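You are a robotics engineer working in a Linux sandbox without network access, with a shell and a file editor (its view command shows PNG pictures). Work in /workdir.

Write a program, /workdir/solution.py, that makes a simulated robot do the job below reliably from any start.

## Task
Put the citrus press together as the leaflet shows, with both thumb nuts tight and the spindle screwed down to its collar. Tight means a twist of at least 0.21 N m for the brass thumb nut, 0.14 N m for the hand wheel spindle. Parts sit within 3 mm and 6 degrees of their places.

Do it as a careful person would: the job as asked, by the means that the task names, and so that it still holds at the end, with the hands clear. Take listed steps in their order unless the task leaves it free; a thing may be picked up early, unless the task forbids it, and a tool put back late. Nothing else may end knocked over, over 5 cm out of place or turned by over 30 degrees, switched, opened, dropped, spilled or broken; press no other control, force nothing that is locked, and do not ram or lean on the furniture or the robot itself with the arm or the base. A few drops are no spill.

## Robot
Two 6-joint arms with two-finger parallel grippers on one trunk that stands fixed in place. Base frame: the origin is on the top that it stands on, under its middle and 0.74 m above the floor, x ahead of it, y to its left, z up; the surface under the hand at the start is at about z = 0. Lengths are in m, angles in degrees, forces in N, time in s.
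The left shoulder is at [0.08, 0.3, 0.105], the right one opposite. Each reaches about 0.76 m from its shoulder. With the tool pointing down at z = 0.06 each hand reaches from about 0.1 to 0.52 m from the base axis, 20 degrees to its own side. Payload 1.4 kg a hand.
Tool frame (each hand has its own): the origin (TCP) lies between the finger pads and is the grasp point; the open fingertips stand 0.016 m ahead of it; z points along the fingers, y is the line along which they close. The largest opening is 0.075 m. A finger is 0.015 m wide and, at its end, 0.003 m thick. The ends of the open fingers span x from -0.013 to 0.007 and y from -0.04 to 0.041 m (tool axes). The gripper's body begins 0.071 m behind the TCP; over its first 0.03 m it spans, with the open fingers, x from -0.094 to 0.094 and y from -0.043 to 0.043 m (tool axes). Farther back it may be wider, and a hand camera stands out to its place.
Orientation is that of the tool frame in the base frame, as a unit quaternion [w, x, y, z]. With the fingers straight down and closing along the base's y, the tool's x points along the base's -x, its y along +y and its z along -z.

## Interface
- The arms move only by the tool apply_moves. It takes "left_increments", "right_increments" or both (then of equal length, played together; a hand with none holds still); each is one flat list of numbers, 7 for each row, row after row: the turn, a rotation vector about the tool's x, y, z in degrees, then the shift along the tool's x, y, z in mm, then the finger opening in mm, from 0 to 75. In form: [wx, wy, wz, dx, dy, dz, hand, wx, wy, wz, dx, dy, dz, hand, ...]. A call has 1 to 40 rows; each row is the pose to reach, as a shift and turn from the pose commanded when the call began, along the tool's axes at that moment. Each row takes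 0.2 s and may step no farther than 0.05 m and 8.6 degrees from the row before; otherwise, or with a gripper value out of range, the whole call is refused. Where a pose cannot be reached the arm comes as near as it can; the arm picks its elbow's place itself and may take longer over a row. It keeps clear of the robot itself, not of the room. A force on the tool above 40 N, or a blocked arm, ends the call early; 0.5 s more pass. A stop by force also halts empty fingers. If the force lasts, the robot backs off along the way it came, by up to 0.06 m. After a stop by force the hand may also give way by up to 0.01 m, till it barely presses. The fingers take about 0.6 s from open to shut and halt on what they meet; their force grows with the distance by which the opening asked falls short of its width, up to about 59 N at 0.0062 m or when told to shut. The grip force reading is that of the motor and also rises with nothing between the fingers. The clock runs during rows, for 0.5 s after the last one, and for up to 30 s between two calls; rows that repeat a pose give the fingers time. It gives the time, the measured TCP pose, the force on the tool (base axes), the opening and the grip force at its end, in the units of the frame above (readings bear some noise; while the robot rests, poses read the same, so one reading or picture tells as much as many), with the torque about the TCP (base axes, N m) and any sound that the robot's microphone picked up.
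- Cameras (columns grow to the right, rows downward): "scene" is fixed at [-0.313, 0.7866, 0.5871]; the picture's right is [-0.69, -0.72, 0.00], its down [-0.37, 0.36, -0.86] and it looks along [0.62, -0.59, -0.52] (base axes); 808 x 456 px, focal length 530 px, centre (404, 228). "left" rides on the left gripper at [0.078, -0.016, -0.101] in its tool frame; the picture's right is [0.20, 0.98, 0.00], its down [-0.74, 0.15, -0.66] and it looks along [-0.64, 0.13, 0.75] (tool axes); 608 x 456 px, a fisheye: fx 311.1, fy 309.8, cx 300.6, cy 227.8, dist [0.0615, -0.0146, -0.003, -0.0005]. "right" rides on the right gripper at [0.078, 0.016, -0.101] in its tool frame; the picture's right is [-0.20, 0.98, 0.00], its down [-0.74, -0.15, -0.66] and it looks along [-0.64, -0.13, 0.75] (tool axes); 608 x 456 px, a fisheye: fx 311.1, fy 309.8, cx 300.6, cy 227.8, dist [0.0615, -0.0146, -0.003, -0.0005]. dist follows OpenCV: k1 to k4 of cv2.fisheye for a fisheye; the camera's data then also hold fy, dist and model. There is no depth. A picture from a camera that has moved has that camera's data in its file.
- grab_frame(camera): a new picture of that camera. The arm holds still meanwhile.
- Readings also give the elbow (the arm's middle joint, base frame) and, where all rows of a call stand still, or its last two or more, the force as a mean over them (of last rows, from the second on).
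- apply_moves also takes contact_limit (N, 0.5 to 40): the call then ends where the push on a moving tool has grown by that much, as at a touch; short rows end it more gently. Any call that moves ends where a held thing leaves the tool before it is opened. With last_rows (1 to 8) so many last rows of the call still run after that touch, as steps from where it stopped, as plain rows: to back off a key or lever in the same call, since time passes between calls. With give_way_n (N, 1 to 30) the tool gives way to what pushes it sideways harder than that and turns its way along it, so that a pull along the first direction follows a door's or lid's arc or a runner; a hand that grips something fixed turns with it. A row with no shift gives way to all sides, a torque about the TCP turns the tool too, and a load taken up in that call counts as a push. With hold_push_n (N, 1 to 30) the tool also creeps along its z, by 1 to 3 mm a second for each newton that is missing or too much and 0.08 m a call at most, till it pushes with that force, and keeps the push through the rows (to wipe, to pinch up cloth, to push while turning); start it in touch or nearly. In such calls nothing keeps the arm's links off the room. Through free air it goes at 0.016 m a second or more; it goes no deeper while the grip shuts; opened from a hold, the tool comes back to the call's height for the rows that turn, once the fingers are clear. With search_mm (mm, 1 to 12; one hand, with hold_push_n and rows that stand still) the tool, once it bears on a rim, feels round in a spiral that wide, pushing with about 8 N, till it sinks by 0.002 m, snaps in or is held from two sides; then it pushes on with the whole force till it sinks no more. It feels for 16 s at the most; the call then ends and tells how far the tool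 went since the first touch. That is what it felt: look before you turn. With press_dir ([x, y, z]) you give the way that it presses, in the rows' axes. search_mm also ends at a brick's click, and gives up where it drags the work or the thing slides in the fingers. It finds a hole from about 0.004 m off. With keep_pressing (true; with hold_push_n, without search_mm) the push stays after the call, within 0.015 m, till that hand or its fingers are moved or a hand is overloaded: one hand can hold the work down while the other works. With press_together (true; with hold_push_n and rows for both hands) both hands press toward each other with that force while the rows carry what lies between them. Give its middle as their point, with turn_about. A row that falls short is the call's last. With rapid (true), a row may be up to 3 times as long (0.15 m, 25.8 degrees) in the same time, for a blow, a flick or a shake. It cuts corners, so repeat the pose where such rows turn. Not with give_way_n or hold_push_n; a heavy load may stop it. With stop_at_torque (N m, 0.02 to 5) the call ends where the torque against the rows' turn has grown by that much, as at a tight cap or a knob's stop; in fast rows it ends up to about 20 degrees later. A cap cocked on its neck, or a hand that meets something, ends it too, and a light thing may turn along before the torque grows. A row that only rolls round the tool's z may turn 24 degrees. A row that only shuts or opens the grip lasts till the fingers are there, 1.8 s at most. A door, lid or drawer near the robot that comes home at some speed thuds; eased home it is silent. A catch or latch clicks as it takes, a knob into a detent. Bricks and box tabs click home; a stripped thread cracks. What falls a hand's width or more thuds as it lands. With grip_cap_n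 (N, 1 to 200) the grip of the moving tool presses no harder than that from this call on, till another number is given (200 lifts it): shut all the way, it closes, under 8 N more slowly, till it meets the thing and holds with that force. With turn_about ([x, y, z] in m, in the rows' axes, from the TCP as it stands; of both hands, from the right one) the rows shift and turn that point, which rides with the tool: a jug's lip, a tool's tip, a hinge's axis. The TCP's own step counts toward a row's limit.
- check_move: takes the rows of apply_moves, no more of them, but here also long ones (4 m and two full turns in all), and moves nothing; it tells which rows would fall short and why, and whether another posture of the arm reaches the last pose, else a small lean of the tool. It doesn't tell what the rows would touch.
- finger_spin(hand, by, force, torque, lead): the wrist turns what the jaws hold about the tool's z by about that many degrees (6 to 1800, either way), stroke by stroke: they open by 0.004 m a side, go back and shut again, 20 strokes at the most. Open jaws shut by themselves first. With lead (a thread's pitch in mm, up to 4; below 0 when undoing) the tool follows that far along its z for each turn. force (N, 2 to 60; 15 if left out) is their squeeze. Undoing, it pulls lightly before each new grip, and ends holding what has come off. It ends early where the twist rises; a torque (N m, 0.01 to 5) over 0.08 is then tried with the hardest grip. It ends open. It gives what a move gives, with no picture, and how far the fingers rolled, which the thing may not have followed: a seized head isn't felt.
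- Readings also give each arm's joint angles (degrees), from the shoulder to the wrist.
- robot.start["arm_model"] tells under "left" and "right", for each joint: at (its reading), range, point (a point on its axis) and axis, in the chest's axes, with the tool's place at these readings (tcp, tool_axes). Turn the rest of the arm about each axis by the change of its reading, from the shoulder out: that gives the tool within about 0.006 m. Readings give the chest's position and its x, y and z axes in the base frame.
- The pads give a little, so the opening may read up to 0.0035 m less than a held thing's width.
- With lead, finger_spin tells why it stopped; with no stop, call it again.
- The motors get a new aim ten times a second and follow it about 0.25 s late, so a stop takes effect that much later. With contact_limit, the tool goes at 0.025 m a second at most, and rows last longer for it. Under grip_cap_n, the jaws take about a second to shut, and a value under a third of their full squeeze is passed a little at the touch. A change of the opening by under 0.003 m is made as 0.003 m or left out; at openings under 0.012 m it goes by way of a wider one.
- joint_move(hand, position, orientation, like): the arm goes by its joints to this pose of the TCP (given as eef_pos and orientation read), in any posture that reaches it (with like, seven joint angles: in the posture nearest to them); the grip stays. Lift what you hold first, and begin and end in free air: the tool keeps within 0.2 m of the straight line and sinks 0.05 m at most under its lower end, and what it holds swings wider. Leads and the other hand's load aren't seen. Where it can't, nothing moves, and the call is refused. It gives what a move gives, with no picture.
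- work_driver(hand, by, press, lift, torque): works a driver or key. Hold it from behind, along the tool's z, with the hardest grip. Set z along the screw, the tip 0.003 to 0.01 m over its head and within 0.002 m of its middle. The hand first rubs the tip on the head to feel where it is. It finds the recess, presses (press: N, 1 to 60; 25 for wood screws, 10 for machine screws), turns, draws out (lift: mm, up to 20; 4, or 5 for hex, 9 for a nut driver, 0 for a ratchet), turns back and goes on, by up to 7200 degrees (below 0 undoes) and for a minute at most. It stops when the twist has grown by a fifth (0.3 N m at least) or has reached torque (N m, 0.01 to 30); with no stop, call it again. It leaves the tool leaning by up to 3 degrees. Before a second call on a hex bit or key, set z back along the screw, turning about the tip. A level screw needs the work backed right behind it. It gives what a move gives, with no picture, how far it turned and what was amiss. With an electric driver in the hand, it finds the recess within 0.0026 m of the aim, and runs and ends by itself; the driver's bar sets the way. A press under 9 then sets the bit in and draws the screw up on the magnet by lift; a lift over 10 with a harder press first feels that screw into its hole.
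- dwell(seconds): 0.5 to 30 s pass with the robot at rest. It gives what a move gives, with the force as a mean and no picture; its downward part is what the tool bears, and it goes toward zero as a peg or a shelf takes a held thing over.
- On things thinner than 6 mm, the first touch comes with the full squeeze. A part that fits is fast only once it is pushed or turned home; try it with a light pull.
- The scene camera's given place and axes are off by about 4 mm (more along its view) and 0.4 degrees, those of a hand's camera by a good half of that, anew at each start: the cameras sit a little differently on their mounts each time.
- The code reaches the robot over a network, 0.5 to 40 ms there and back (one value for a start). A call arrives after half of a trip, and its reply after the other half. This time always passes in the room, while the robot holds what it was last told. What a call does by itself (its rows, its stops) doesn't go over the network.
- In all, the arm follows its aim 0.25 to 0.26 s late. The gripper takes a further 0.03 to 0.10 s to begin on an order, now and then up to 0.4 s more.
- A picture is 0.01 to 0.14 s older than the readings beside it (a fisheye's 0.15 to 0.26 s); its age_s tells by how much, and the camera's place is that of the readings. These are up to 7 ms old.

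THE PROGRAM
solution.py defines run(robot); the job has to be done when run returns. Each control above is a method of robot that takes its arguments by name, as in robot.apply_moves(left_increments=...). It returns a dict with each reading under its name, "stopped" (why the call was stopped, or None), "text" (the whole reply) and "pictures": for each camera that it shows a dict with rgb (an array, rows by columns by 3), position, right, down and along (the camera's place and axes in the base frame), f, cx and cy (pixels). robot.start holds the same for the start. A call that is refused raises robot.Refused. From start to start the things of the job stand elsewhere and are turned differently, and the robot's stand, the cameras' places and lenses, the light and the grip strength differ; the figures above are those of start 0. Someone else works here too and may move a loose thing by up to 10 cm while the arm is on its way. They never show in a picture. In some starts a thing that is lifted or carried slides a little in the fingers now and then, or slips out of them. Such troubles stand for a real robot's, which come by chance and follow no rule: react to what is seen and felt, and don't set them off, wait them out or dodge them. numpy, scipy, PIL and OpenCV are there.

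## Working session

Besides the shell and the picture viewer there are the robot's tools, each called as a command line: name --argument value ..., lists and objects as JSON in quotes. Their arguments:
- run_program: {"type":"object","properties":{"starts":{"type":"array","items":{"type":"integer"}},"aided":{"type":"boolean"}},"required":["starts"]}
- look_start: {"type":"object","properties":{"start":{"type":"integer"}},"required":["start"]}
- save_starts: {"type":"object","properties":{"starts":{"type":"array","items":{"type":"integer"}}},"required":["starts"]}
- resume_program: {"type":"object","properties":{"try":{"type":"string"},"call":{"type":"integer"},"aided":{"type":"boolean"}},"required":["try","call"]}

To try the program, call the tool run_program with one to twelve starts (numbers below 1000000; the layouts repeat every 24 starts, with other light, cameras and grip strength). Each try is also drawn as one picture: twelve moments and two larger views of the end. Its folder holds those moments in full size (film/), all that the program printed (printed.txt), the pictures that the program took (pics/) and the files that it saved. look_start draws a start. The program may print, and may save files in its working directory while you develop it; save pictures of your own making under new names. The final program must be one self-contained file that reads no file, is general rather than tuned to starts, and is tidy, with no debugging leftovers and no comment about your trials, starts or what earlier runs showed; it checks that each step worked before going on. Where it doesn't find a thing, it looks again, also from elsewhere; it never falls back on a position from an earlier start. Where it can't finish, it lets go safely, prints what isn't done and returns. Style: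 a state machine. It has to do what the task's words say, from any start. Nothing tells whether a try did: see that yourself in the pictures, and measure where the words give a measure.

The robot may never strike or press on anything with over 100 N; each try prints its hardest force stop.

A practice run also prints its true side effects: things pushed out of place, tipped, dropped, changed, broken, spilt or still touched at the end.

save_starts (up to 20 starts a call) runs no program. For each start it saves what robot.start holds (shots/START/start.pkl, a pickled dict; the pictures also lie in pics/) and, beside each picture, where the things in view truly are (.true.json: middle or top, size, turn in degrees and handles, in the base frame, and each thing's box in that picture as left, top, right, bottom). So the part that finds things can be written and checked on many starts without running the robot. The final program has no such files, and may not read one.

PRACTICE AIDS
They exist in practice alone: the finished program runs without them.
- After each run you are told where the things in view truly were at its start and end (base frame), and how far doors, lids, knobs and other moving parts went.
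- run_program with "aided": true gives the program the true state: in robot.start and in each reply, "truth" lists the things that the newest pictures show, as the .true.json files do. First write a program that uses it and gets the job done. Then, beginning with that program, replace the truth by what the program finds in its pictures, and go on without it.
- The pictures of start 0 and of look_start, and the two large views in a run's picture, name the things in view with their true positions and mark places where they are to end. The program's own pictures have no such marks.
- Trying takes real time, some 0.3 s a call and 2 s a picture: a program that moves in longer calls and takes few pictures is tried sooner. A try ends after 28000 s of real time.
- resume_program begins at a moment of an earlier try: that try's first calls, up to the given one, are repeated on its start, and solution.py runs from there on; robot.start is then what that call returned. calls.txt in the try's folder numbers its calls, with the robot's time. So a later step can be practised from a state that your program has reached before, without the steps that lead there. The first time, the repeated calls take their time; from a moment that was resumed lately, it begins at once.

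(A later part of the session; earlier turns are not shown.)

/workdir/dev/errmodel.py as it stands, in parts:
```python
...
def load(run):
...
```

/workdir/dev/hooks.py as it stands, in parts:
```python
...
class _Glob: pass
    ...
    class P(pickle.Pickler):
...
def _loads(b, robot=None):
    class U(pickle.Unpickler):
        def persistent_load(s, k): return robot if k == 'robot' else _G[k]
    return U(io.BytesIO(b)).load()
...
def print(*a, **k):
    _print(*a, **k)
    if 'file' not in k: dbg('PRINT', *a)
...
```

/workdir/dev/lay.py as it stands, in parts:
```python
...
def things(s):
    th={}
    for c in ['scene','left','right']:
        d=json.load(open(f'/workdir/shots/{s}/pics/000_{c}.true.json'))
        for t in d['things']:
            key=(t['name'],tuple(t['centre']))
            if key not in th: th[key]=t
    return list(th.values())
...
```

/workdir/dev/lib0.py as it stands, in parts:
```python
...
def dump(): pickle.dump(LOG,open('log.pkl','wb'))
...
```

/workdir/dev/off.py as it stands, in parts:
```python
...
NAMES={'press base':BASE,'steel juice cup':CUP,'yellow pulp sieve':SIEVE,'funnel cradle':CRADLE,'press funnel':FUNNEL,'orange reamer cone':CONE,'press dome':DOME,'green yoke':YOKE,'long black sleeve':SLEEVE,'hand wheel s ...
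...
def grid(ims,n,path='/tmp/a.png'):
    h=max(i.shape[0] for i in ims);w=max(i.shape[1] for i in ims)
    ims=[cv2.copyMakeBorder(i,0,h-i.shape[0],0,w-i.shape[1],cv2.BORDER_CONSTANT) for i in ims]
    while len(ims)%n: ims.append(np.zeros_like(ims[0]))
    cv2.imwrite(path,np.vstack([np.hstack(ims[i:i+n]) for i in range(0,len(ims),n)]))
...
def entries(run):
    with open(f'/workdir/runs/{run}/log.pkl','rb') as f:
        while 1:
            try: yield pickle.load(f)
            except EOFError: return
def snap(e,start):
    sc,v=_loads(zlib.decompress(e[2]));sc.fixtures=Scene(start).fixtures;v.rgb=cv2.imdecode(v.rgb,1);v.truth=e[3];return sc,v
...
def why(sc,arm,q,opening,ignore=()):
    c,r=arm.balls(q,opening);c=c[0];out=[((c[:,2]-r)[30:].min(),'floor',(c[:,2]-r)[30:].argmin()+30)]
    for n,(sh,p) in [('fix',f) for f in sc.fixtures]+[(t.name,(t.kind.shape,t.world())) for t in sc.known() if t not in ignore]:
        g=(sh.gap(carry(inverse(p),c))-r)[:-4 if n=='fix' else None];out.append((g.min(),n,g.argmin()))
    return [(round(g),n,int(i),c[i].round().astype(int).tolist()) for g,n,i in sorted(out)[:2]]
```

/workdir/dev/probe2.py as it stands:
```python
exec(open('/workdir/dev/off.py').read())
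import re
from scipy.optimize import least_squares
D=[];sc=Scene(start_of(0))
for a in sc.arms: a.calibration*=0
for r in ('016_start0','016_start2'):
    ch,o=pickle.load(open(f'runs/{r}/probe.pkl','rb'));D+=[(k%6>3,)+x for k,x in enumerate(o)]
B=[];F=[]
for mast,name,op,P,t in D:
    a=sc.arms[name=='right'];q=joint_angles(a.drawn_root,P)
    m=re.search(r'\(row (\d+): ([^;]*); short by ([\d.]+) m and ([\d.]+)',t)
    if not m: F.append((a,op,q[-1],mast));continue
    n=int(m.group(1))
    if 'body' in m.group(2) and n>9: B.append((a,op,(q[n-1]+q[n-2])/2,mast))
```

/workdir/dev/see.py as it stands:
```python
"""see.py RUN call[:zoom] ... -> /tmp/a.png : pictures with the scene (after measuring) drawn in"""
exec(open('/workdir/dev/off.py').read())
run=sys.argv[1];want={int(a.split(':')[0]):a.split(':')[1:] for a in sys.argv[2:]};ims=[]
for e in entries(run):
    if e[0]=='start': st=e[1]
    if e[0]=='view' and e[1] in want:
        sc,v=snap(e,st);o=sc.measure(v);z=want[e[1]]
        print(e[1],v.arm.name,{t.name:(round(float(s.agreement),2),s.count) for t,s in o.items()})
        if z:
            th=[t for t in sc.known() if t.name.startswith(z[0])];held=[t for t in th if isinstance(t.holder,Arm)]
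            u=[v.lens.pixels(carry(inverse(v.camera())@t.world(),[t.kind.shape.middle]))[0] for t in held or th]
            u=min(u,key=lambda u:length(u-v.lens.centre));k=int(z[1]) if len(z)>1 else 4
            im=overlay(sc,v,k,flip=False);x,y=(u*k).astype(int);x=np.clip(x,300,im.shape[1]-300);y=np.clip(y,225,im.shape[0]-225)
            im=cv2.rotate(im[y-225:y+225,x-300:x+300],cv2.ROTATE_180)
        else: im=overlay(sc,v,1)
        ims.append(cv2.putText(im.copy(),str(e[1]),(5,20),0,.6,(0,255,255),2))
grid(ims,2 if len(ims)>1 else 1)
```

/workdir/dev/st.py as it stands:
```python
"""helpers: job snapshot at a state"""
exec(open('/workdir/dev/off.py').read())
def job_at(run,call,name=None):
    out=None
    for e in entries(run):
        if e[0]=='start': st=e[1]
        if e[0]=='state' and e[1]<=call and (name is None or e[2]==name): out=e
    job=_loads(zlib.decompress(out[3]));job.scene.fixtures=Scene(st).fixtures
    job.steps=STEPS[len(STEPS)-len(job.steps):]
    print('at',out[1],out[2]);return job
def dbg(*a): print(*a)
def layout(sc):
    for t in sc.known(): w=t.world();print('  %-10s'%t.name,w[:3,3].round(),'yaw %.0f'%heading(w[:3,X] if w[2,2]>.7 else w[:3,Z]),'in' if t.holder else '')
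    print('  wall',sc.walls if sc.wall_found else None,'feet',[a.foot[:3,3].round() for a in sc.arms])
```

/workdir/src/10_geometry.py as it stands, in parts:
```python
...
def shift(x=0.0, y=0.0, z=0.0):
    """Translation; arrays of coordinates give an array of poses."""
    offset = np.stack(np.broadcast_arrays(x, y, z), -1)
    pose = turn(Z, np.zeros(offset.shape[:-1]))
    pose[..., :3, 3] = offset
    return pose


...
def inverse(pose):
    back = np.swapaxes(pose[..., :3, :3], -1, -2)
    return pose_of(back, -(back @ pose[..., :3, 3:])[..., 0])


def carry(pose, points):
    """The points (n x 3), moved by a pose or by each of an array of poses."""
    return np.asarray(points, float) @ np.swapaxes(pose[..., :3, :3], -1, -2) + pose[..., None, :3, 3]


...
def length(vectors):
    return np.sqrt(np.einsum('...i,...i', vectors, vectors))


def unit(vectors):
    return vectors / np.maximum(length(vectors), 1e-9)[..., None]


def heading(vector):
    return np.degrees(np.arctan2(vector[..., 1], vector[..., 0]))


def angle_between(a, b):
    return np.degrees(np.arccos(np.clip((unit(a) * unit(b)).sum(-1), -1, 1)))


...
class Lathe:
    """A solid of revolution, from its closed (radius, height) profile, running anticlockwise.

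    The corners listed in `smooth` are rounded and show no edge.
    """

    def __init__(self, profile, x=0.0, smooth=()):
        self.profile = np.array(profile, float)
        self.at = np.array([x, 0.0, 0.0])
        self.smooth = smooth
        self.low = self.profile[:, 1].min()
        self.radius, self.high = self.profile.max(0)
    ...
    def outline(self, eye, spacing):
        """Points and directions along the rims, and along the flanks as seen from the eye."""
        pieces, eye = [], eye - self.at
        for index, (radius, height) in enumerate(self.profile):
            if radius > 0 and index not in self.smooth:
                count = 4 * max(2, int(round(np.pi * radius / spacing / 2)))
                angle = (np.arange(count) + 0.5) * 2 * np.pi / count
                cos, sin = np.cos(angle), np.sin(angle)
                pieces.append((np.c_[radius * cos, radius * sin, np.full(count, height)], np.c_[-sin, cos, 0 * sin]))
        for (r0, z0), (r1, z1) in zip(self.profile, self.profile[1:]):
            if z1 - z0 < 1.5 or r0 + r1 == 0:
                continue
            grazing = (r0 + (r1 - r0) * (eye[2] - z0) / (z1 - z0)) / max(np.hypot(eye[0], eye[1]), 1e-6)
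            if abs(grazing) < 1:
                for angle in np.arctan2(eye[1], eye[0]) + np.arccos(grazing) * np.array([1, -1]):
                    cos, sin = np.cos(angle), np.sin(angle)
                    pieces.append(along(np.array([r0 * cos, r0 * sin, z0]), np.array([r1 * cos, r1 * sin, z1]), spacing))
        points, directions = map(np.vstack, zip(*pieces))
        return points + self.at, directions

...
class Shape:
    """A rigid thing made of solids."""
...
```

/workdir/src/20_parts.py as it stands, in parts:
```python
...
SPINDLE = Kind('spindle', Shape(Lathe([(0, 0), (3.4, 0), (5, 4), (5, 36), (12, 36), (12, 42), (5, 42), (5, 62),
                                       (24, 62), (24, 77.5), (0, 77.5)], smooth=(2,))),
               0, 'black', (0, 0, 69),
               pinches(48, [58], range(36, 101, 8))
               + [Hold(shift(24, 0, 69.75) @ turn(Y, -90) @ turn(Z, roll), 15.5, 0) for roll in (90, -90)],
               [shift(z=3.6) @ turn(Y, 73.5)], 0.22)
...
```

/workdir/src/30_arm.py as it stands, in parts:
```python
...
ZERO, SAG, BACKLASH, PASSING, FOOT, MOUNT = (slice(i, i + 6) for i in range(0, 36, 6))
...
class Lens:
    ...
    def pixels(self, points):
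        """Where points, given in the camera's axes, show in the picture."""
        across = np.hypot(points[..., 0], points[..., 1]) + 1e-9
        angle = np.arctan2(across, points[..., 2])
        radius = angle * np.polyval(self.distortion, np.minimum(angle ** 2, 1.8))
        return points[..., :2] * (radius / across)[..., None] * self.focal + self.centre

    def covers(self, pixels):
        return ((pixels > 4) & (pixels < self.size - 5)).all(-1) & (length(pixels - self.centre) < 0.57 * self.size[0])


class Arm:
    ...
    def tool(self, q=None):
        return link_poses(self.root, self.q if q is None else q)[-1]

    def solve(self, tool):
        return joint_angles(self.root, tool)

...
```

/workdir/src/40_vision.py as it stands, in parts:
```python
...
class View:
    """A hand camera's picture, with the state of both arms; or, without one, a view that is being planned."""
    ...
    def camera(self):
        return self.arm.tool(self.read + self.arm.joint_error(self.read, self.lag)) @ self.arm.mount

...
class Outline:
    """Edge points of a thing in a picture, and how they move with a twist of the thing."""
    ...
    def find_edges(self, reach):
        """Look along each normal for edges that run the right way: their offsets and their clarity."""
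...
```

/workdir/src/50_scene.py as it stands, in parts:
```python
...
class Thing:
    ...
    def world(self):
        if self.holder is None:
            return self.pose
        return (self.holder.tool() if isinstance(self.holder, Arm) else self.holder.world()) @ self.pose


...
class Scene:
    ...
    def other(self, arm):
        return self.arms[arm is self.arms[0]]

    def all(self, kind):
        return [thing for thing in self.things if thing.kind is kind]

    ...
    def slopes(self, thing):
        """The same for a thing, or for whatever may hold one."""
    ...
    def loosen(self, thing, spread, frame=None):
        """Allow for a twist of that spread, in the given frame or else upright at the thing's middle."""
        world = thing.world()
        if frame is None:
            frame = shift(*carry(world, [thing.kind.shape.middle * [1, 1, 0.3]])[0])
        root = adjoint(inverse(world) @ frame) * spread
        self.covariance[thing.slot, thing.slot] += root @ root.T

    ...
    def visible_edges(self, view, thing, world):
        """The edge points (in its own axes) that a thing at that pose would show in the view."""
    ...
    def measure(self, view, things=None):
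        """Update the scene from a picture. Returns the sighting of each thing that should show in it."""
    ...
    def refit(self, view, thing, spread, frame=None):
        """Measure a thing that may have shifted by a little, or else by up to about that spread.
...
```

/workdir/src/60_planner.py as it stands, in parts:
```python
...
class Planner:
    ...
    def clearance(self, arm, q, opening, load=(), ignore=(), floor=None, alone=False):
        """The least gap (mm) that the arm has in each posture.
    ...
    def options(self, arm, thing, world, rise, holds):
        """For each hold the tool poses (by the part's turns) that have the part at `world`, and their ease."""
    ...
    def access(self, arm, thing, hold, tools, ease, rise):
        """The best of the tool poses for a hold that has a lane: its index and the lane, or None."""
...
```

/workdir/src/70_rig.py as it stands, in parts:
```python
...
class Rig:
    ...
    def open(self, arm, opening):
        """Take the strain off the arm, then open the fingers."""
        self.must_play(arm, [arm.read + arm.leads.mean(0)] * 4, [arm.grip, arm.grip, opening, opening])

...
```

```bash
cd /workdir && cat > /tmp/q.py <<'EOF'
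exec(open('/workdir/dev/st.py').read())
j=job_at('015_start7',552,'recover');layout(j.scene);a=j.errand.arm
print(a.read,a.q,a.calibration[ZERO],j.planner.clearance(a,a.q,57),why(j.scene,a,a.q,57),a.tool().round(2))
for e in entries('015_start7'):
    if e[0]=='call' and 537<=e[1]<=555 and e[2]!='grab_frame': print(e[1],e[4]['right_joint angles'],e[4]['right_ft_torque'])
j=job_at('015_start5',49,'reach');layout(j.scene);e=j.errand;P=j.planner
(tools,),(ease,)=P.options(e.arm,e.thing,e.thing.world(),72,[e.hold]);i,lane=P.access(e.arm,e.thing,e.hold,tools,ease,72)
q=e.arm.solve((lane+[shift(z=72)@tools[i]])[0]);print(q,e.arm.q,P.clearance(e.arm,np.array([q,e.arm.q]),75,floor=48),why(j.scene,e.arm,q,75),j.scene.other(e.arm).q)
EOF
python3 /tmp/q.py;  python3 dev/see.py 015_start7 538 548 | cut -c1-100
```

```text
at 552 recover
  base       [306.  98.   1.] yaw 91 
  leaflet    [585. 356.   0.] yaw -90 
  peg board  [ 371. -192.   -0.] yaw -80 
  yoke       [306.  98. 214.] yaw 91 in
  sieve      [306.  97.  54.] yaw -74 in
  cone       [306.  98. 127.] yaw 143 in
  nut        [305. 170. 228.] yaw 46 in
  nut        [308.  25. 229.] yaw 46 in
  sleeve     [305. 170. 124.] yaw -7 in
  sleeve     [307.  25. 124.] yaw 16 in
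  spindle    [476.  55.   2.] yaw 140 
  cradle     [306.  98. 112.] yaw 91 in
  funnel     [306.  97.  96.] yaw -7 in
  cup        [307.  98.  18.] yaw 143 in
  dome       [305.  99. 130.] yaw 23 in
  wall [[  1.    -0.01   0.   687.87]] feet [array([ 60., 300.,   0.]), array([  60., -300.,    0.])]
[ 42.61  49.87  47.9   64.72  30.11 -95.  ] [ 42.54  50.41  48.03  67.74  29.51 -93.68] [-0.03  0.03 -0.01  2.81 -0.29  1.39] [3.5] [(3, 'nut', 51, [232, -149, 272]), (4, 'spindle', 0, [414, 77, 43])] [[  0.72  -0.67  -0.17 433.24]
 [ -0.52  -0.69   0.5   92.98]
 [ -0.45  -0.27  -0.85  64.3 ]
 [  0.     0.     0.     1.  ]]
537 [39.6, 33.6, 0.0, 82.7, 20.8, 64.1, -4.4] [0.01, -0.02, 0.02]
539 [40.2, 33.4, 0.0, 83.7, 18.4, 66.1, -0.1] [-0.09, 0.06, 0.09]
540 [40.2, 33.4, 0.0, 83.9, 17.9, 66.1, -0.2] [0.06, -0.09, 0.07]
541 [40.2, 33.3, 0.0, 84.0, 17.9, 66.3, 0.1] [-0.03, 0.07, 0.11]
542 [40.1, 33.2, 0.0, 84.2, 17.9, 66.2, -0.1] [-0.04, 0.04, 0.04]
543 [40.3, 33.2, 0.0, 84.4, 17.4, 66.7, -0.4] [0.11, -0.09, 0.06]
544 [40.3, 33.2, 0.0, 84.4, 17.7, 67.8, -0.3] [0.13, -0.06, 0.03]
545 [40.3, 33.1, 0.0, 85.1, 17.2, 68.2, -0.3] [0.1, -0.09, 0.07]
546 [40.2, 32.8, 0.0, 81.6, 24.6, 68.4, -0.4] [-0.04, 0.08, 0.0]
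547 [41.7, 52.8, 0.0, 35.0, 79.0, 60.7, -97.0] [0.02, -0.05, -0.05]
549 [42.6, 57.0, 0.0, 29.4, 80.3, 60.3, -95.1] [-0.07, 0.06, 0.01]
550 [42.5, 56.3, 0.0, 29.9, 80.6, 60.0, -95.0] [0.05, 0.06, 0.03]
551 [42.3, 56.1, 0.0, 27.0, 80.4, 60.1, -95.1] [0.06, -0.05, 0.0]
552 [42.6, 49.9, 0.0, 47.9, 64.7, 59.9, -95.0] [-0.03, -0.05, 0.04]
553 [42.5, 49.9, 0.0, 48.1, 65.3, 59.9, -94.9] [0.05, 0.0, 0.07]
554 [41.7, 52.5, 0.0, 40.4, 73.9, 59.9, -95.4] [-0.13, 0.09, -0.08]
555 [41.1, 44.8, 0.0, 51.9, 55.3, 68.9, -1.0] [0.01, 0.07, 0.09]
at 49 reach
  base       [498.  40.  -0.] yaw 146 
  leaflet    [823. 191.   0.] yaw -136 
  peg board  [227.  12.   0.] yaw -113 
  yoke       [683. 279.  -0.] yaw 54 
  sieve      [563. 177.  -0.] yaw 0 
  cone       [ 56. 104.  -0.] yaw -0 
  nut        [437. -60.   0.] yaw 0 
  nut        [  77. -168.   -0.] yaw -0 
  sleeve     [230.  22.  10.] yaw -113 
  sleeve     [250.  70.  10.] yaw -113 
  spindle    [ 281. -203.    4.] yaw 124 
  cradle     [591. 380.  -0.] yaw 69 
  funnel     [377. 323.   0.] yaw 0 
  cup        [308. 147.  -0.] yaw -0 
  dome       [346. -78.   0.] yaw 0 
  wall [[  0.71  -0.71   0.   553.08]] feet [array([ 60., 300.,  -0.]), array([  60., -300.,   -0.])]
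[ 52.35  47.14  43.88  71.24  36.88 -61.61] [-119.03  -20.13  121.03   71.01  -21.58 -100.1 ] [30. 30.] [(12, 'base', 53, [134, -201, 211]), (12, 'spindle', 55, [89, -259, 143])] [ 34.12 -39.65  93.5   68.3    0.84  -0.72]
538 right {'base': (0.69, 73), 'leaflet': (0.44, 181), 'sieve': (0.66, 127), 'spindle': (0.22, 225),
548 right {'base': (0.43, 415), 'leaflet': (0.45, 234), 'sieve': (0.57, 20), 'sleeve': (0.84, 45), '
```

View /tmp/a.png

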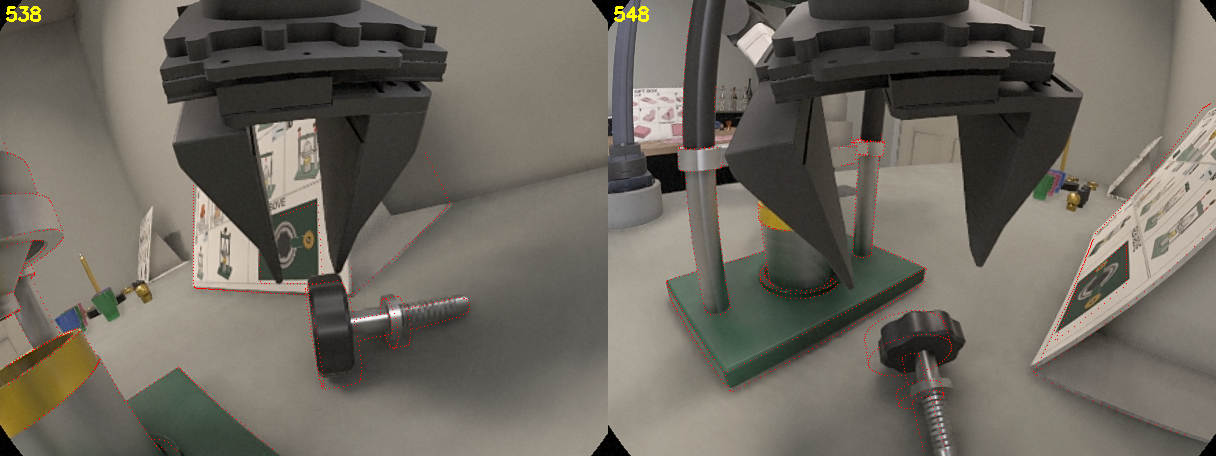

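```bash
cd /workdir && cat > /tmp/q.py <<'EOF'
exec(open('/workdir/dev/st.py').read())
C=[]
for run in ('015_start8','015_start7','015_start2','015_start1'):
  for e in entries(run):
    if e[0]=='start': st=e[1]
    if e[0]=='view' and e[1]>480:
        sc,v=snap(e,st);th=sc.all(SPINDLE)[0]
        if th.pose is None: continue
        rel=inverse(v.camera())@th.world();c=carry(rel,[(0,0,70)])[0];u=v.lens.pixels(c[None])[0]
        if not v.lens.covers(u[None])[0] or length(c)>260 or c[2]<0: continue
        ang=angle_between(rel[:3,2],-c);k=length(c)/311*300/100
        im=cv2.warpAffine((255*(v.rgb[:,:,::-1]/255.)**.55).astype(np.uint8),np.array([[-k,0,150+k*u[0]],[0,-k,150+k*u[1]]]),(300,300),flags=cv2.INTER_CUBIC)
        C.append((ang,length(c),run,e[1],cv2.putText(im,'%s %d a%.0f'%(run[9:],e[1],ang),(3,14),0,.5,(0,255,255),1)))
C.sort(key=lambda c:c[0]);print(len(C),[round(c[0]) for c in C])
grid([C[i][4] for i in np.linspace(0,len(C)-1,12).astype(int)],4)
EOF
python3 /tmp/q.py
```

```text
184 [61, 72, 73, 78, 78, 78, 78, 79, 80, 80, 84, 84, 84, 84, 85, 85, 85, 86, 86, 86, 87, 87, 88, 92, 94, 94, 94, 94, 95, 95, 95, 95, 95, 95, 95, 95, 95, 95, 95, 95, 96, 96, 96, 96, 96, 96, 96, 96, 96, 96, 96, 96, 97, 97, 97, 98, 102, 102, 102, 102, 102, 102, 102, 102, 102, 102, 102, 103, 103, 103, 103, 103, 103, 103, 103, 103, 103, 103, 103, 103, 103, 103, 103, 103, 103, 103, 104, 104, 104, 104, 104, 104, 104, 104, 104, 104, 104, 104, 105, 105, 106, 107, 107, 108, 109, 109, 110, 110, 110, 110, 110, 111, 111, 111, 111, 111, 111, 111, 111, 111, 111, 111, 112, 112, 112, 112, 112, 112, 113, 113, 113, 115, 118, 120, 121, 124, 127, 127, 127, 127, 127, 127, 127, 127, 127, 127, 127, 127, 127, 127, 127, 127, 127, 128, 128, 128, 128, 128, 128, 128, 128, 128, 128, 128, 128, 128, 128, 128,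 128, 128, 128, 128, 128, 128, 128, 128, 128, 128, 128, 128, 129, 129, 129, 130]
```

View /tmp/a.png

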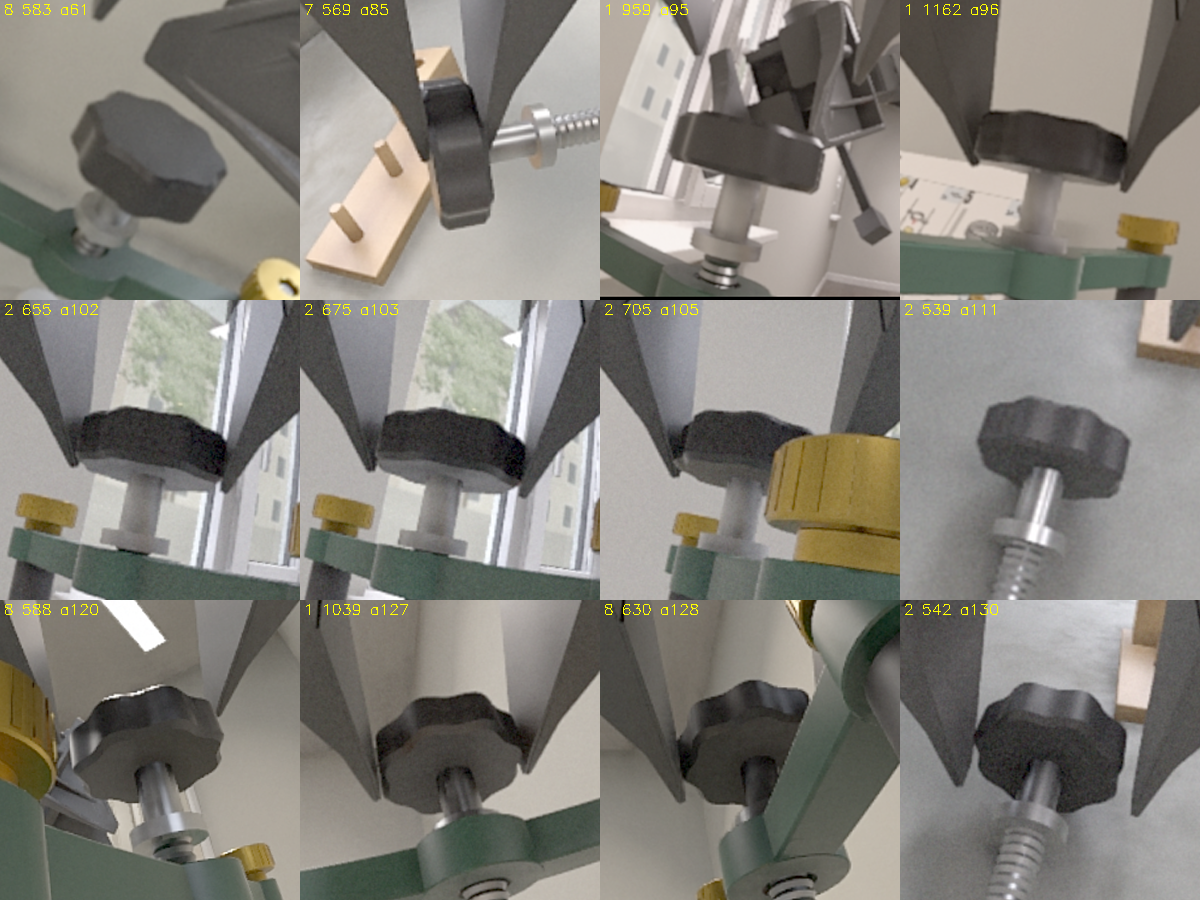

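```bash
cd /workdir && cat > dev/sp0.py <<'EOF'
"""collect views of lying / held spindle"""
exec(open('/workdir/dev/st.py').read())
out=[]
for run in sorted(glob.glob('/workdir/runs/015_start*'))+sorted(glob.glob('/workdir/runs/01[2-4]_start*')):
  run=run.split('/')[-1];n=0
  for e in entries(run):
    if e[0]=='start': st=e[1]
    if e[0]=='view':
        T=[t for t in e[3] or [] if 'spindle' in t['name']]
        if not T or T[0]['centre'][2]>.03: continue
        sc,v=snap(e,st);th=sc.all(SPINDLE)[0]
        if th.pose is None or th.holder: continue
        c=carry(inverse(v.camera()),[np.array(T[0]['centre'])*1000])[0]
        if length(c)<260 and c[2]>0 and length(v.lens.pixels(c[None])[0]-v.lens.centre)<200:
            out.append((run,e,st));n+=1;w=th.world();print(run,e[1],round(length(c)),(carry(w,[SPINDLE.shape.middle])[0]-np.array(T[0]['centre'])*1000).round(1),'head %.0f'%heading(w[:3,Z]),T[0]['yaw'],'tilt %.1f'%angle_between(w[:3,Z],np.eye(3)[2]),T[0]['tilt'],T[0]['size'] if n==1 else '')
pickle.dump(out,open('/tmp/sp.pkl','wb'))
EOF
python3 dev/sp0.py | awk 'NR%2==1' | head -40
```

```text
015_start1 924 203 [ 1.4  1.7 -0.6] head -13 -124.0 tilt 71.5 72 [0.05, 0.05, 0.078]
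015_start11 238 120 [-4.5 -1.  -1.3] head -123 82.0 tilt 73.5 72 [0.05, 0.05, 0.078]
015_start11 267 240 [-3.1 -1.3 -1.2] head -122 87.0 tilt 73.3 72 
015_start11 347 247 [-3.  -0.8 -1.2] head -121 87.0 tilt 73.5 72 
015_start11 360 195 [-2.9 -0.9 -1.3] head -121 87.0 tilt 73.5 72 
015_start2 282 228 [13.9 -0.7 -0.3] head -93 85.0 tilt 72.4 72 
015_start2 539 182 [14.  -0.7 -0.3] head -93 85.0 tilt 72.3 72 
015_start4 264 256 [-8.2 -4.1 -1.9] head 167 -84.0 tilt 73.8 72 [0.05, 0.05, 0.078]
015_start4 289 221 [-8.3 -3.8 -1.9] head 167 -84.0 tilt 73.5 72 
015_start5 206 253 [11.7  3.4 -1.4] head 124 -29.0 tilt 73.7 72 [0.05, 0.05, 0.078]
015_start5 213 215 [11.6  3.1 -1.4] head 124 -29.0 tilt 73.5 72 
015_start7 61 252 [-2.4  1.6 -1.2] head -177 -11.0 tilt 74.1 72 [0.05, 0.05, 0.078]
015_start7 68 252 [-2.6  1.6 -1.2] head -177 -11.0 tilt 74.1 72 
015_start7 515 195 [-3.9  0.8 -0.4] head -177 -11.0 tilt 73.6 72 
015_start7 526 218 [-11.5 -19.   -0.4] head 177 63.0 tilt 73.4 72 
015_start7 538 159 [-7.8 -4.9 -1.1] head 146 66.0 tilt 72.4 72 
015_start7 556 191 [-0.1  8.3 -1.3] head 140 58.0 tilt 72.2 72 
015_start7 582 212 [-1.3  5.3 -1.4] head 43 -3.0 tilt 73.5 72 
015_start8 238 240 [ 2.8 -8.   0.1] head -36 -174.0 tilt 71.6 72 [0.05, 0.05, 0.078]
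015_start8 246 233 [ 2.7 -8.   0.2] head -36 -175.0 tilt 71.7 72 
015_start8 555 172 [ 1.8 -8.2  0.1] head -36 -175.0 tilt 71.6 72 
```

```bash
cd /workdir && python3 dev/see.py 015_start7 569:spindle:4 518:spindle:4 | cut -c1-50; cp /tmp/a.png /tmp/b.png; python3 dev/see.py 015_start2 539:spindle:4 655:spindle:4 | cut -c1-50; python3 -c "
import cv2,numpy as np
cv2.imwrite('/tmp/a.png',np.vstack([cv2.imread('/tmp/b.png'),cv2.imread('/tmp/a.png')]))"
```

```text
518 right {'base': (0.37, 374), 'leaflet': (0.36, 
569 right {'peg board': (0.78, 123), 'spindle': (0
539 left {'base': (0.49, 316), 'leaflet': (0.96, 2
655 left {'leaflet': (0.6, 103), 'yoke': (0.51, 32
```

View /tmp/a.png

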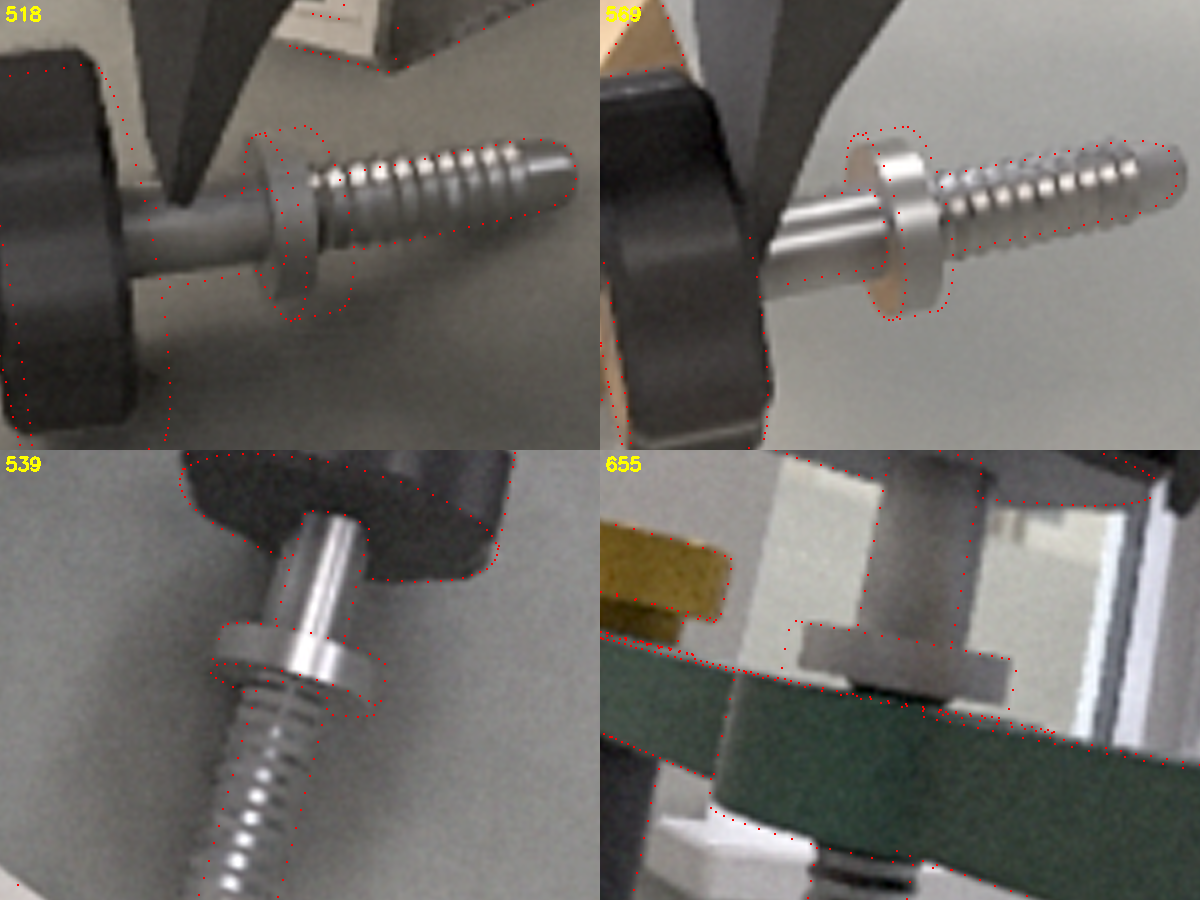

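```bash
cd /workdir && python3 - <<'EOF'
import re
p='src/10_geometry.py';s=open(p).read()
old=s[s.index("        pieces, eye = [], eye - self.at\n"):s.index("        for (r0, z0), (r1, z1) in zip(self.profile, self.profile[1:]):")]
new='''        pieces, eye = [], eye - self.at
        for index, (radius, height) in enumerate(self.profile):
            if radius > 0:
                count = 4 * max(2, int(round(np.pi * radius / spacing / 2)))
                angle = (np.arange(count) + 0.5) * 2 * np.pi / count
                if index in self.smooth:
                    dr, dz = np.diff(self.profile[index - 1:index + 2], axis=0).T
                    facing = np.outer(eye[0] * np.cos(angle) + eye[1] * np.sin(angle) - radius, dz) - (eye[2] - height) * dr
                    angle = angle[facing.prod(1) < 0]
                cos, sin = np.cos(angle), np.sin(angle)
                pieces.append((np.c_[radius * cos, radius * sin, 0 * sin + height], np.c_[-sin, cos, 0 * sin]))
'''
s=s.replace(old,new).replace("The corners listed in `smooth` are rounded and show no edge.","The corners listed in `smooth` show an edge only where they are part of the silhouette.")
open(p,'w').write(s)
EOF
cat > dev/dims2.py <<'EOF'
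"""fit lathe dims by edge residuals over many recorded views"""
exec(open('/workdir/dev/st.py').read())
name=sys.argv[1];K={k.name:k for k in NAMES.values()}[name]
import os
cache=f'/tmp/dv_{name}.pkl'
if not os.path.exists(cache):
    out=[]
    for run in sorted(glob.glob('/workdir/runs/015_start*')):
        run=run.split('/')[-1];c=[]
        for e in entries(run):
            if e[0]=='start': st=e[1]
            if e[0]=='view':
                sc,v=_loads(zlib.decompress(e[2]))
                for i,th in enumerate(sc.things):
                    if th.kind is K and th.pose is not None:
                        p=carry(inverse(v.camera())@th.world(),[K.shape.middle])[0]
                        if length(p)<210 and p[2]>0 and length(v.lens.pixels(p[None])[0]-v.lens.centre)<190 and not (c and length(c[-1][3]-p)<6): c.append((e,st,i,p))
        out+=[c[i][:3] for i in np.unique(np.linspace(0,len(c)-1,7).astype(int))] if c else []
    pickle.dump(out,open(cache,'wb'))
D=[]
for e,st,i in pickle.load(open(cache,'rb')):
    sc,v=snap(e,st);D.append((sc,v,sc.things[i]))
exec(open(sys.argv[2]).read())   # defines make(p), p0
View.slopes=lru_cache(200)(View.slopes.__wrapped__)
p=np.array(p0,float)
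def fit_all(first):
    A=[]
    for sc,v,th in D:
        if first:
            th.agreement=1;sc.refit(v,th,[3,3,3,5,5,4])
        sc.loosen(th,[1,1,1,1.5,1.5,1.5]);s=sc.measure(v,[th]).get(th);A.append(s.agreement if s else 0)
    return np.array(A)
for it in range(4):
    K.shape=make(p);A=fit_all(it==0);print(it,p.round(1),'agreement mean %.3f'%A.mean(),np.percentile(A,[10,50,90]).round(2),len(A),flush=True)
    # residual of each edge point -> normal equations in p, with each view's pose marginalised
    H=np.eye(len(p))*3.;g=(np.array(p0)-p)*3.
    shapes=[make(p+.5*d) for d in np.eye(len(p))]
    def sd(sh,P):   # exact signed distance to the profile
        best=np.full(len(P),1e9);rz=np.c_[np.hypot(P[:,0],P[:,1]),P[:,2]];pr=sh.solids[0].profile;near=np.zeros((len(P),2))
        return rz,pr
    for (sc,v,th),a in zip(D,A):
        if a<np.percentile(A,30): continue
        P,dirs=sc.visible_edges(v,th,th.world());o=Outline(v,inverse(v.camera())@th.world(),P,dirs);o.find_edges(4)
        like=o.clarity*np.exp(-.5*(o.offsets/1.6)**2);tot=like.sum(1);w=tot/(tot+.15)*np.minimum(o.clarity.max(1),1);off=(like*o.offsets).sum(1)/(tot+1e-9)
        rz,pr=sd(K.shape,P);a0,b0=pr[:-1],pr[1:];t=np.clip(((rz[:,None]-a0)*(b0-a0)).sum(-1)/((b0-a0)**2).sum(-1),0,1);k=length(rz[:,None]-a0-t[...,None]*(b0-a0)).argmin(1);t=t[np.arange(len(P)),k][:,None]
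        J=[]
        for sh in shapes:
            dp=(sh.solids[0].profile-pr)/.5;d=dp[k]*(1-t)+dp[k+1]*t;d3=np.c_[unit(P[:,:2])*d[:,:1],d[:,1]];J.append((o.normal_slopes[:,3:]*d3).sum(1))
        J=np.array(J).T;S=o.normal_slopes;SS=np.linalg.inv(S.T*w@S+np.eye(6)*.3);JS=J.T*w@S
        H+=(J.T*w@J-JS@SS@JS.T)*.1;g+=(J.T@(w*off)-JS@SS@S.T@(w*off))*.1
    p=p+1.3*np.linalg.solve(H,g)
print(p.round(1))
EOF
cat > /tmp/m_sp.py <<'EOF'
p0=[4,5.5,11,38,43,5.7,24.2,62,78,0]
def make(p):
    rt,rs,rc,c0,c1,rn,rw,w0,w1,z0=p
    return Shape(Lathe([(0,z0),(rt,z0),(rs,6),(rs,c0),(rc,c0),(rc,c1),(rn,c1),(rn,w0),(rw,w0),(rw,w1),(0,w1)],smooth=(2,8,9)))
EOF
time python3 dev/dims2.py spindle /tmp/m_sp.py
```

```text
0 [ 4.   5.5 11.  38.  43.   5.7 24.2 62.  78.   0. ] agreement mean 0.389 [0.29 0.4  0.51] 32
1 [ 4.   5.4 11.1 37.9 43.   5.8 24.2 62.6 77.6 -0.1] agreement mean 0.424 [0.33 0.43 0.55] 32
2 [ 4.1  5.4 11.1 37.9 43.   5.9 24.1 62.8 77.4 -0.1] agreement mean 0.427 [0.33 0.45 0.56] 32
3 [ 4.1  5.3 11.1 37.9 43.   5.9 24.1 62.9 77.4 -0.1] agreement mean 0.425 [0.32 0.44 0.56] 32
[ 4.1  5.3 11.  37.9 43.   5.9 24.  63.  77.3 -0.1]
real	0m23.096s
user	0m22.330s
sys	0m0.730s
```

```bash
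cd /workdir && cat > /tmp/m_cone.py <<'EOF'
p0=[31.5,3,22.6,22.6,24,17.5,33.8,8.1,39.4,41]
def make(p):
    return Shape(Lathe([(0,0),(p[0],0),(p[0],p[1]),(p[2],p[1]),(p[3],p[4]),(p[5],p[6]),(p[7],p[8]),(0,p[9])],smooth=(4,5,6)))
EOF
cat > /tmp/m_dome.py <<'EOF'
p0=[30.5,30.5,25.5,27.7,33,22,39.8,9.8,45.3,58,9.8]
def make(p):
    return Shape(Lathe([(0,0),(p[0],0),(p[1],p[2]),(p[3],p[4]),(p[5],p[6]),(p[7],p[8]),(p[10],p[9]),(0,p[9])],smooth=(2,3,4)))
EOF
cat > /tmp/m_nut.py <<'EOF'
p0=[3.7,8.6,5.7,14,15.3]
def make(p):
    return Shape(Lathe([(p[0],0),(p[1],0),(p[1],p[2]),(p[3],p[2]),(p[3],p[4]),(p[0],p[4])]))
EOF
cat > /tmp/m_sl.py <<'EOF'
p0=[5.2,9.1,90]
def make(p):
    return Shape(Lathe([(p[0],0),(p[1],0),(p[1],p[2]),(p[0],p[2])]))
EOF
(python3 dev/dims2.py cone /tmp/m_cone.py; python3 dev/dims2.py nut /tmp/m_nut.py) > /tmp/o1 2>&1 & (python3 dev/dims2.py dome /tmp/m_dome.py; python3 dev/dims2.py sleeve /tmp/m_sl.py) > /tmp/o2 2>&1; wait; cat /tmp/o1 /tmp/o2; python3 - <<'EOF'
import json,glob
print({t['name']:t['size'] for f in glob.glob('/workdir/shots/0/pics/*.true.json') for t in (lambda d:d if isinstance(d,list) else d.get('things',[]))(json.load(open(f)))})
EOF
```

```text
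0 [31.5  3.  22.6 22.6 24.  17.5 33.8  8.1 39.4 41. ] agreement mean 0.367 [0.   0.44 0.55] 54
1 [31.7  2.1 22.8 22.6 23.5 17.5 33.4  7.8 39.2 41. ] agreement mean 0.395 [0.   0.47 0.6 ] 54
2 [31.8  1.6 22.9 22.6 23.5 17.5 33.2  7.8 39.1 41. ] agreement mean 0.399 [0.   0.48 0.6 ] 54
3 [31.9  1.2 22.9 22.7 23.5 17.4 33.2  7.8 39.  41. ] agreement mean 0.398 [0.   0.49 0.6 ] 54
[32.   0.9 23.  22.7 23.5 17.4 33.1  7.8 38.9 41. ]
0 [ 3.7  8.6  5.7 14.  15.3] agreement mean 0.566 [0.45 0.59 0.73] 54
1 [ 3.9  8.4  5.2 13.9 15.5] agreement mean 0.617 [0.53 0.64 0.74] 54
2 [ 3.9  8.5  5.1 13.9 15.5] agreement mean 0.618 [0.51 0.64 0.74] 54
3 [ 3.9  8.5  5.1 13.9 15.5] agreement mean 0.618 [0.52 0.64 0.74] 54
[ 3.9  8.5  5.1 13.9 15.4]
0 [30.5 30.5 25.5 27.7 33.  22.  39.8  9.8 45.3 58.   9.8] agreement mean 0.491 [0.41 0.47 0.6 ] 37
1 [30.8 30.7 25.4 27.  33.  22.3 39.5  9.9 45.4 57.9  9.6] agreement mean 0.514 [0.43 0.5  0.63] 37
2 [30.8 30.7 25.2 27.1 32.9 22.4 39.6  9.9 45.4 58.1  9.6] agreement mean 0.512 [0.43 0.5  0.63] 37
3 [30.8 30.7 25.3 27.1 32.9 22.4 39.6  9.9 45.5 58.1  9.6] agreement mean 0.514 [0.43 0.51 0.63] 37
[30.9 30.7 25.3 27.1 32.9 22.4 39.6  9.9 45.5 58.1  9.6]
0 [ 5.2  9.1 90. ] agreement mean 0.785 [0.67 0.85 0.95] 49
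1 [ 5.1  9.1 90. ] agreement mean 0.791 [0.62 0.86 0.96] 49
2 [ 5.1  9.1 90. ] agreement mean 0.789 [0.6  0.86 0.96] 49
3 [ 5.1  9.1 90. ] agreement mean 0.795 [0.61 0.87 0.96] 49
[ 5.1  9.1 90. ]
{'press base': [0.19, 0.12, 0.241], 'steel juice cup': [0.058, 0.058, 0.05], 'yellow pulp sieve': [0.059, 0.059, 0.026], 'funnel cradle': [0.17, 0.08, 0.012], 'press funnel': [0.072, 0.072, 0.044], 'orange reamer cone': [0.063, 0.063, 0.041], 'press dome': [0.061, 0.061, 0.058], 'green yoke': [0.17, 0.034, 0.014], 'long black sleeve': [0.019, 0.019, 0.09], 'hand wheel spindle': [0.05, 0.05, 0.078], 'brass thumb nut': [0.028, 0.028, 0.016], 'beech peg board': [0.17, 0.056, 0.05], 'leaflet': [0.42, 0.193, 0.265]}
```

```bash
cd /workdir && time python3 dev/probe3.py | cut -c1-200
```

```text
[ 43.  35.  19.  96.  38.  12. 201.  26.  13.   2.] 1346.9344766773513 [-35.49  -7.92  -2.53   0.63   4.6    9.    10.93  13.82  26.14] [120  19  76  18]
[98. 86. 82. 26.] [ 60.  21. 119.  53.  40.   5.] -1 [ 79. -49.  18.]
[125. 134.  76.  25.] [ 68.   1. 132.  17.  41. -20.] -1 [89. 29. 45.]
[82. 91. 48. 24.] [ 64.   9. 127.  37.  36.  -8.] -1 [ 88. -26.  16.]
[292. 234. 270.  24.] [-103.   13.  101.   33.   59. -107.] 1 [  81. -160.  163.]
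[205. 201. 158.  15.] [-81.  12. 116.  45.  -1. -93.] 1 [ 69. -42.  24.]
[ 14.  22.  13. 115.] [ 95. -64. 165.  43. -49. -93.] -1 [ 202. -161.  114.]
[ 13.  23.  24. 180.] [ 36. -34. 165.  22. -49. -15.] 1 [247. 273.  31.]
[ 20.  29.  13. 225.] [-28.   1. 155.  57.  40.  84.] -1 [ 198. -214.   27.]
real	0m6.058s
user	0m6.033s
sys	0m0.096s
```

```bash
cd /workdir && grep -h "stroke.*[a-z][a-z][a-z] [a-z]" runs/015_*/dbg.txt | grep -v "stroke [-0-9.]* open [0-9.]* [0-9.]* [-0-9.]* $" | cut -c1-220 | head; grep -B4 -A12 "lost the nut" runs/015_start11/dbg.txt | grep -v " see " | cut -c1-170; grep -h " X stop" runs/015_start8/dbg.txt | head -1 | cut -c150-400; grep -h "stroke" runs/015_start[278]/dbg.txt | awk '{print int($6), int($7)}' | sort | uniq -c | sort -k2n | tr '\n' ';'
```

```text
[659 1796s]   stroke 1.3 open 0.0 21.5 0.1 stopped in row 11 (right hand): the held thing left the tool; the commanded pose is now the measured one
[1075 3129s]   stroke -0.9 open 49.8 7.8 0.09 stopped in row 17 (left hand): the held thing left the tool; the commanded pose is now the measured one
[1082 3146s]   stroke -0.3 open 49.7 9.3 0.15 stopped in row 17 (left hand): the held thing left the tool; the commanded pose is now the measured one
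[543 1217s] screw cpu 90
[544 1223s]   stroke 7.5 open 27.2 14.4 0.0 
[546 1235s]   stroke 7.0 open 27.5 11.2 0.0 
[548 1248s]   stroke 6.6 open 0.0 23.9 -0.06 
[548 1248s] PRINT screw: the fingers have lost the nut
[548 1248s] recover cpu 90
[550 1251s] choose cpu 90
[550 1251s] take_up cpu 90
[552 1258s]   swing right tilt 60 105.0
[554 1260s] screw cpu 91
[555 1266s]   stroke 5.9 open 27.5 12.2 0.03 
[557 1277s]   stroke 5.5 open 26.2 13.7 0.03 
[559 1289s]   stroke 5.1 open 27.5 11.5 -0.07 
 the torque grew by the amount asked; the commanded pose is now the measured one
      1 26 11;      1 26 14;      1 26 15;      1 26 8;      3 26 16;      3 26 9;      4 26 10;      1 27 15;      1 27 3;      3 27 13;      5 27 12;      6 27 14;      6 27 9;      8 27 8;     11 27 10;     11 27 11;     13 27 4;     13 27 7;     17 27 5;     31 27 6;      1 48 16;      1 48 6;      1 48 9;      2 48 7;      3 48 4;      4 48 14;      4 48 15;      6 48 13;      9 48 5;      1 49 12;      1 49 13;      1 49 14;      1 49 15;      1 49 5;      1 49 8;      2 49 10;      2 49 6;      2 49 7;
```

```bash
cd /workdir && cat > /tmp/q.py <<'EOF'
exec(open('/workdir/dev/st.py').read())
n=0
for run in ('015_start5','015_start1'):
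  n=0
  for e in entries(run):
    if e[0]=='call' and e[2]=='apply_moves':
        R=e[4];k=[x for x in R if 'out of reach' in x]
        if k or 0<n<5:
            n+=1;a='left' if 'left_increments' in e[3] else 'right';r=np.reshape(e[3][a+'_increments'],(-1,7))
            if n<6: print(run,e[1],len(r),r[0].round(1),r[-1].round(1),np.array(R[a+'_eef_pos'])*1000,R[a+'_opening'],R['time_s'],[(x,R[x]) for x in k],R['stopped'])
EOF
python3 /tmp/q.py | cut -c1-420
```

```text
015_start5 190 13 [ -0.5  -0.4  -0.2  -5.    1.5 -10.2   0. ] [ -0.1  -0.1  -0.2 -35.4   0.4 -62.9   0. ] [ 54.6 109.7  41.2] 0.0441 367.5 [('left hand out of reach, approached as far as the arm can', "row 2 (row 2: the arm would meet the robot's body; short by 0.006 m and 0.0 degrees)")] None
015_start5 192 12 [-0.6 -0.6  0.1 -4.2  1.3 -9.7  0. ] [ -0.2  -0.3   0.2 -30.1   0.  -54.5   0. ] [ 54.7 109.6  41.2] 0.0441 368.5 [('left hand out of reach, approached as far as the arm can', "row 1 (row 1: the arm would meet the robot's body; short by 0.011 m and 1.0 degrees)")] None
015_start5 194 12 [-0.6 -0.6  0.1 -4.2  1.3 -9.7  0. ] [ -0.2  -0.3   0.2 -30.    0.1 -54.3   0. ] [ 54.7 109.5  41.3] 0.0441 369.4 [('left hand out of reach, approached as far as the arm can', "row 1 (row 1: the arm would meet the robot's body; short by 0.011 m and 1.0 degrees)")] None
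015_start5 196 12 [-0.6 -0.6  0.1 -4.2  1.3 -9.7  0. ] [ -0.2  -0.3   0.2 -30.    0.1 -54.2   0. ] [ 54.7 109.5  41.4] 0.0441 370.4 [('left hand out of reach, approached as far as the arm can', "row 1 (row 1: the arm would meet the robot's body; short by 0.011 m and 1.0 degrees)")] None
015_start5 198 12 [-0.6 -0.6  0.1 -4.2  1.3 -9.6  0. ] [ -0.2  -0.3   0.2 -29.9   0.1 -54.    0. ] [ 54.7 109.4  41.5] 0.0441 371.4 [('left hand out of reach, approached as far as the arm can', "row 1 (row 1: the arm would meet the robot's body; short by 0.01 m and 1.0 degrees)")] None
015_start1 76 10 [ 0.1  0.5  0.2 -4.7  1.3 13.2 68. ] [  0.1   0.1  -0.1 -24.7   1.2  67.5  68. ] [157.2 167.3  47.5] 0.0679 174.8 [('left hand out of reach, approached as far as the arm can', "row 6 (row 6: the arm would meet the robot's body; short by 0.006 m and 0.0 degrees)")] None
015_start1 77 4 [-0.2 -0.2 -0.2  0.   0.4 -0.7 68. ] [-0.2 -0.2 -0.2  0.   0.4 -0.7 68. ] [157.  167.4  47.4] 0.0679 176.2 [] None
015_start1 78 8 [ -0.4  -0.    0.4   3.7   0.  -11.   68. ] [ -0.   -0.    0.1  14.4  -0.5 -39.4  68. ] [157.7 168.6  86.9] 0.0679 178.3 [] None
015_start1 79 31 [-0.2 -0.2 -3.   3.8 -0.9 -1.4 68. ] [  49.6  -27.9  141.2  140.4 -234.7 -215.4   68. ] [210.6 406.7 333.2] 0.0679 185.1 [] None
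015_start1 80 27 [-2.   0.7 -2.  -1.9  6.7  4.3 68. ] [-133.3    1.  -118.3  393.6  430.2 -194.8   68. ] [164.4 153.7 109.3] 0.068 191.1 [] None
```

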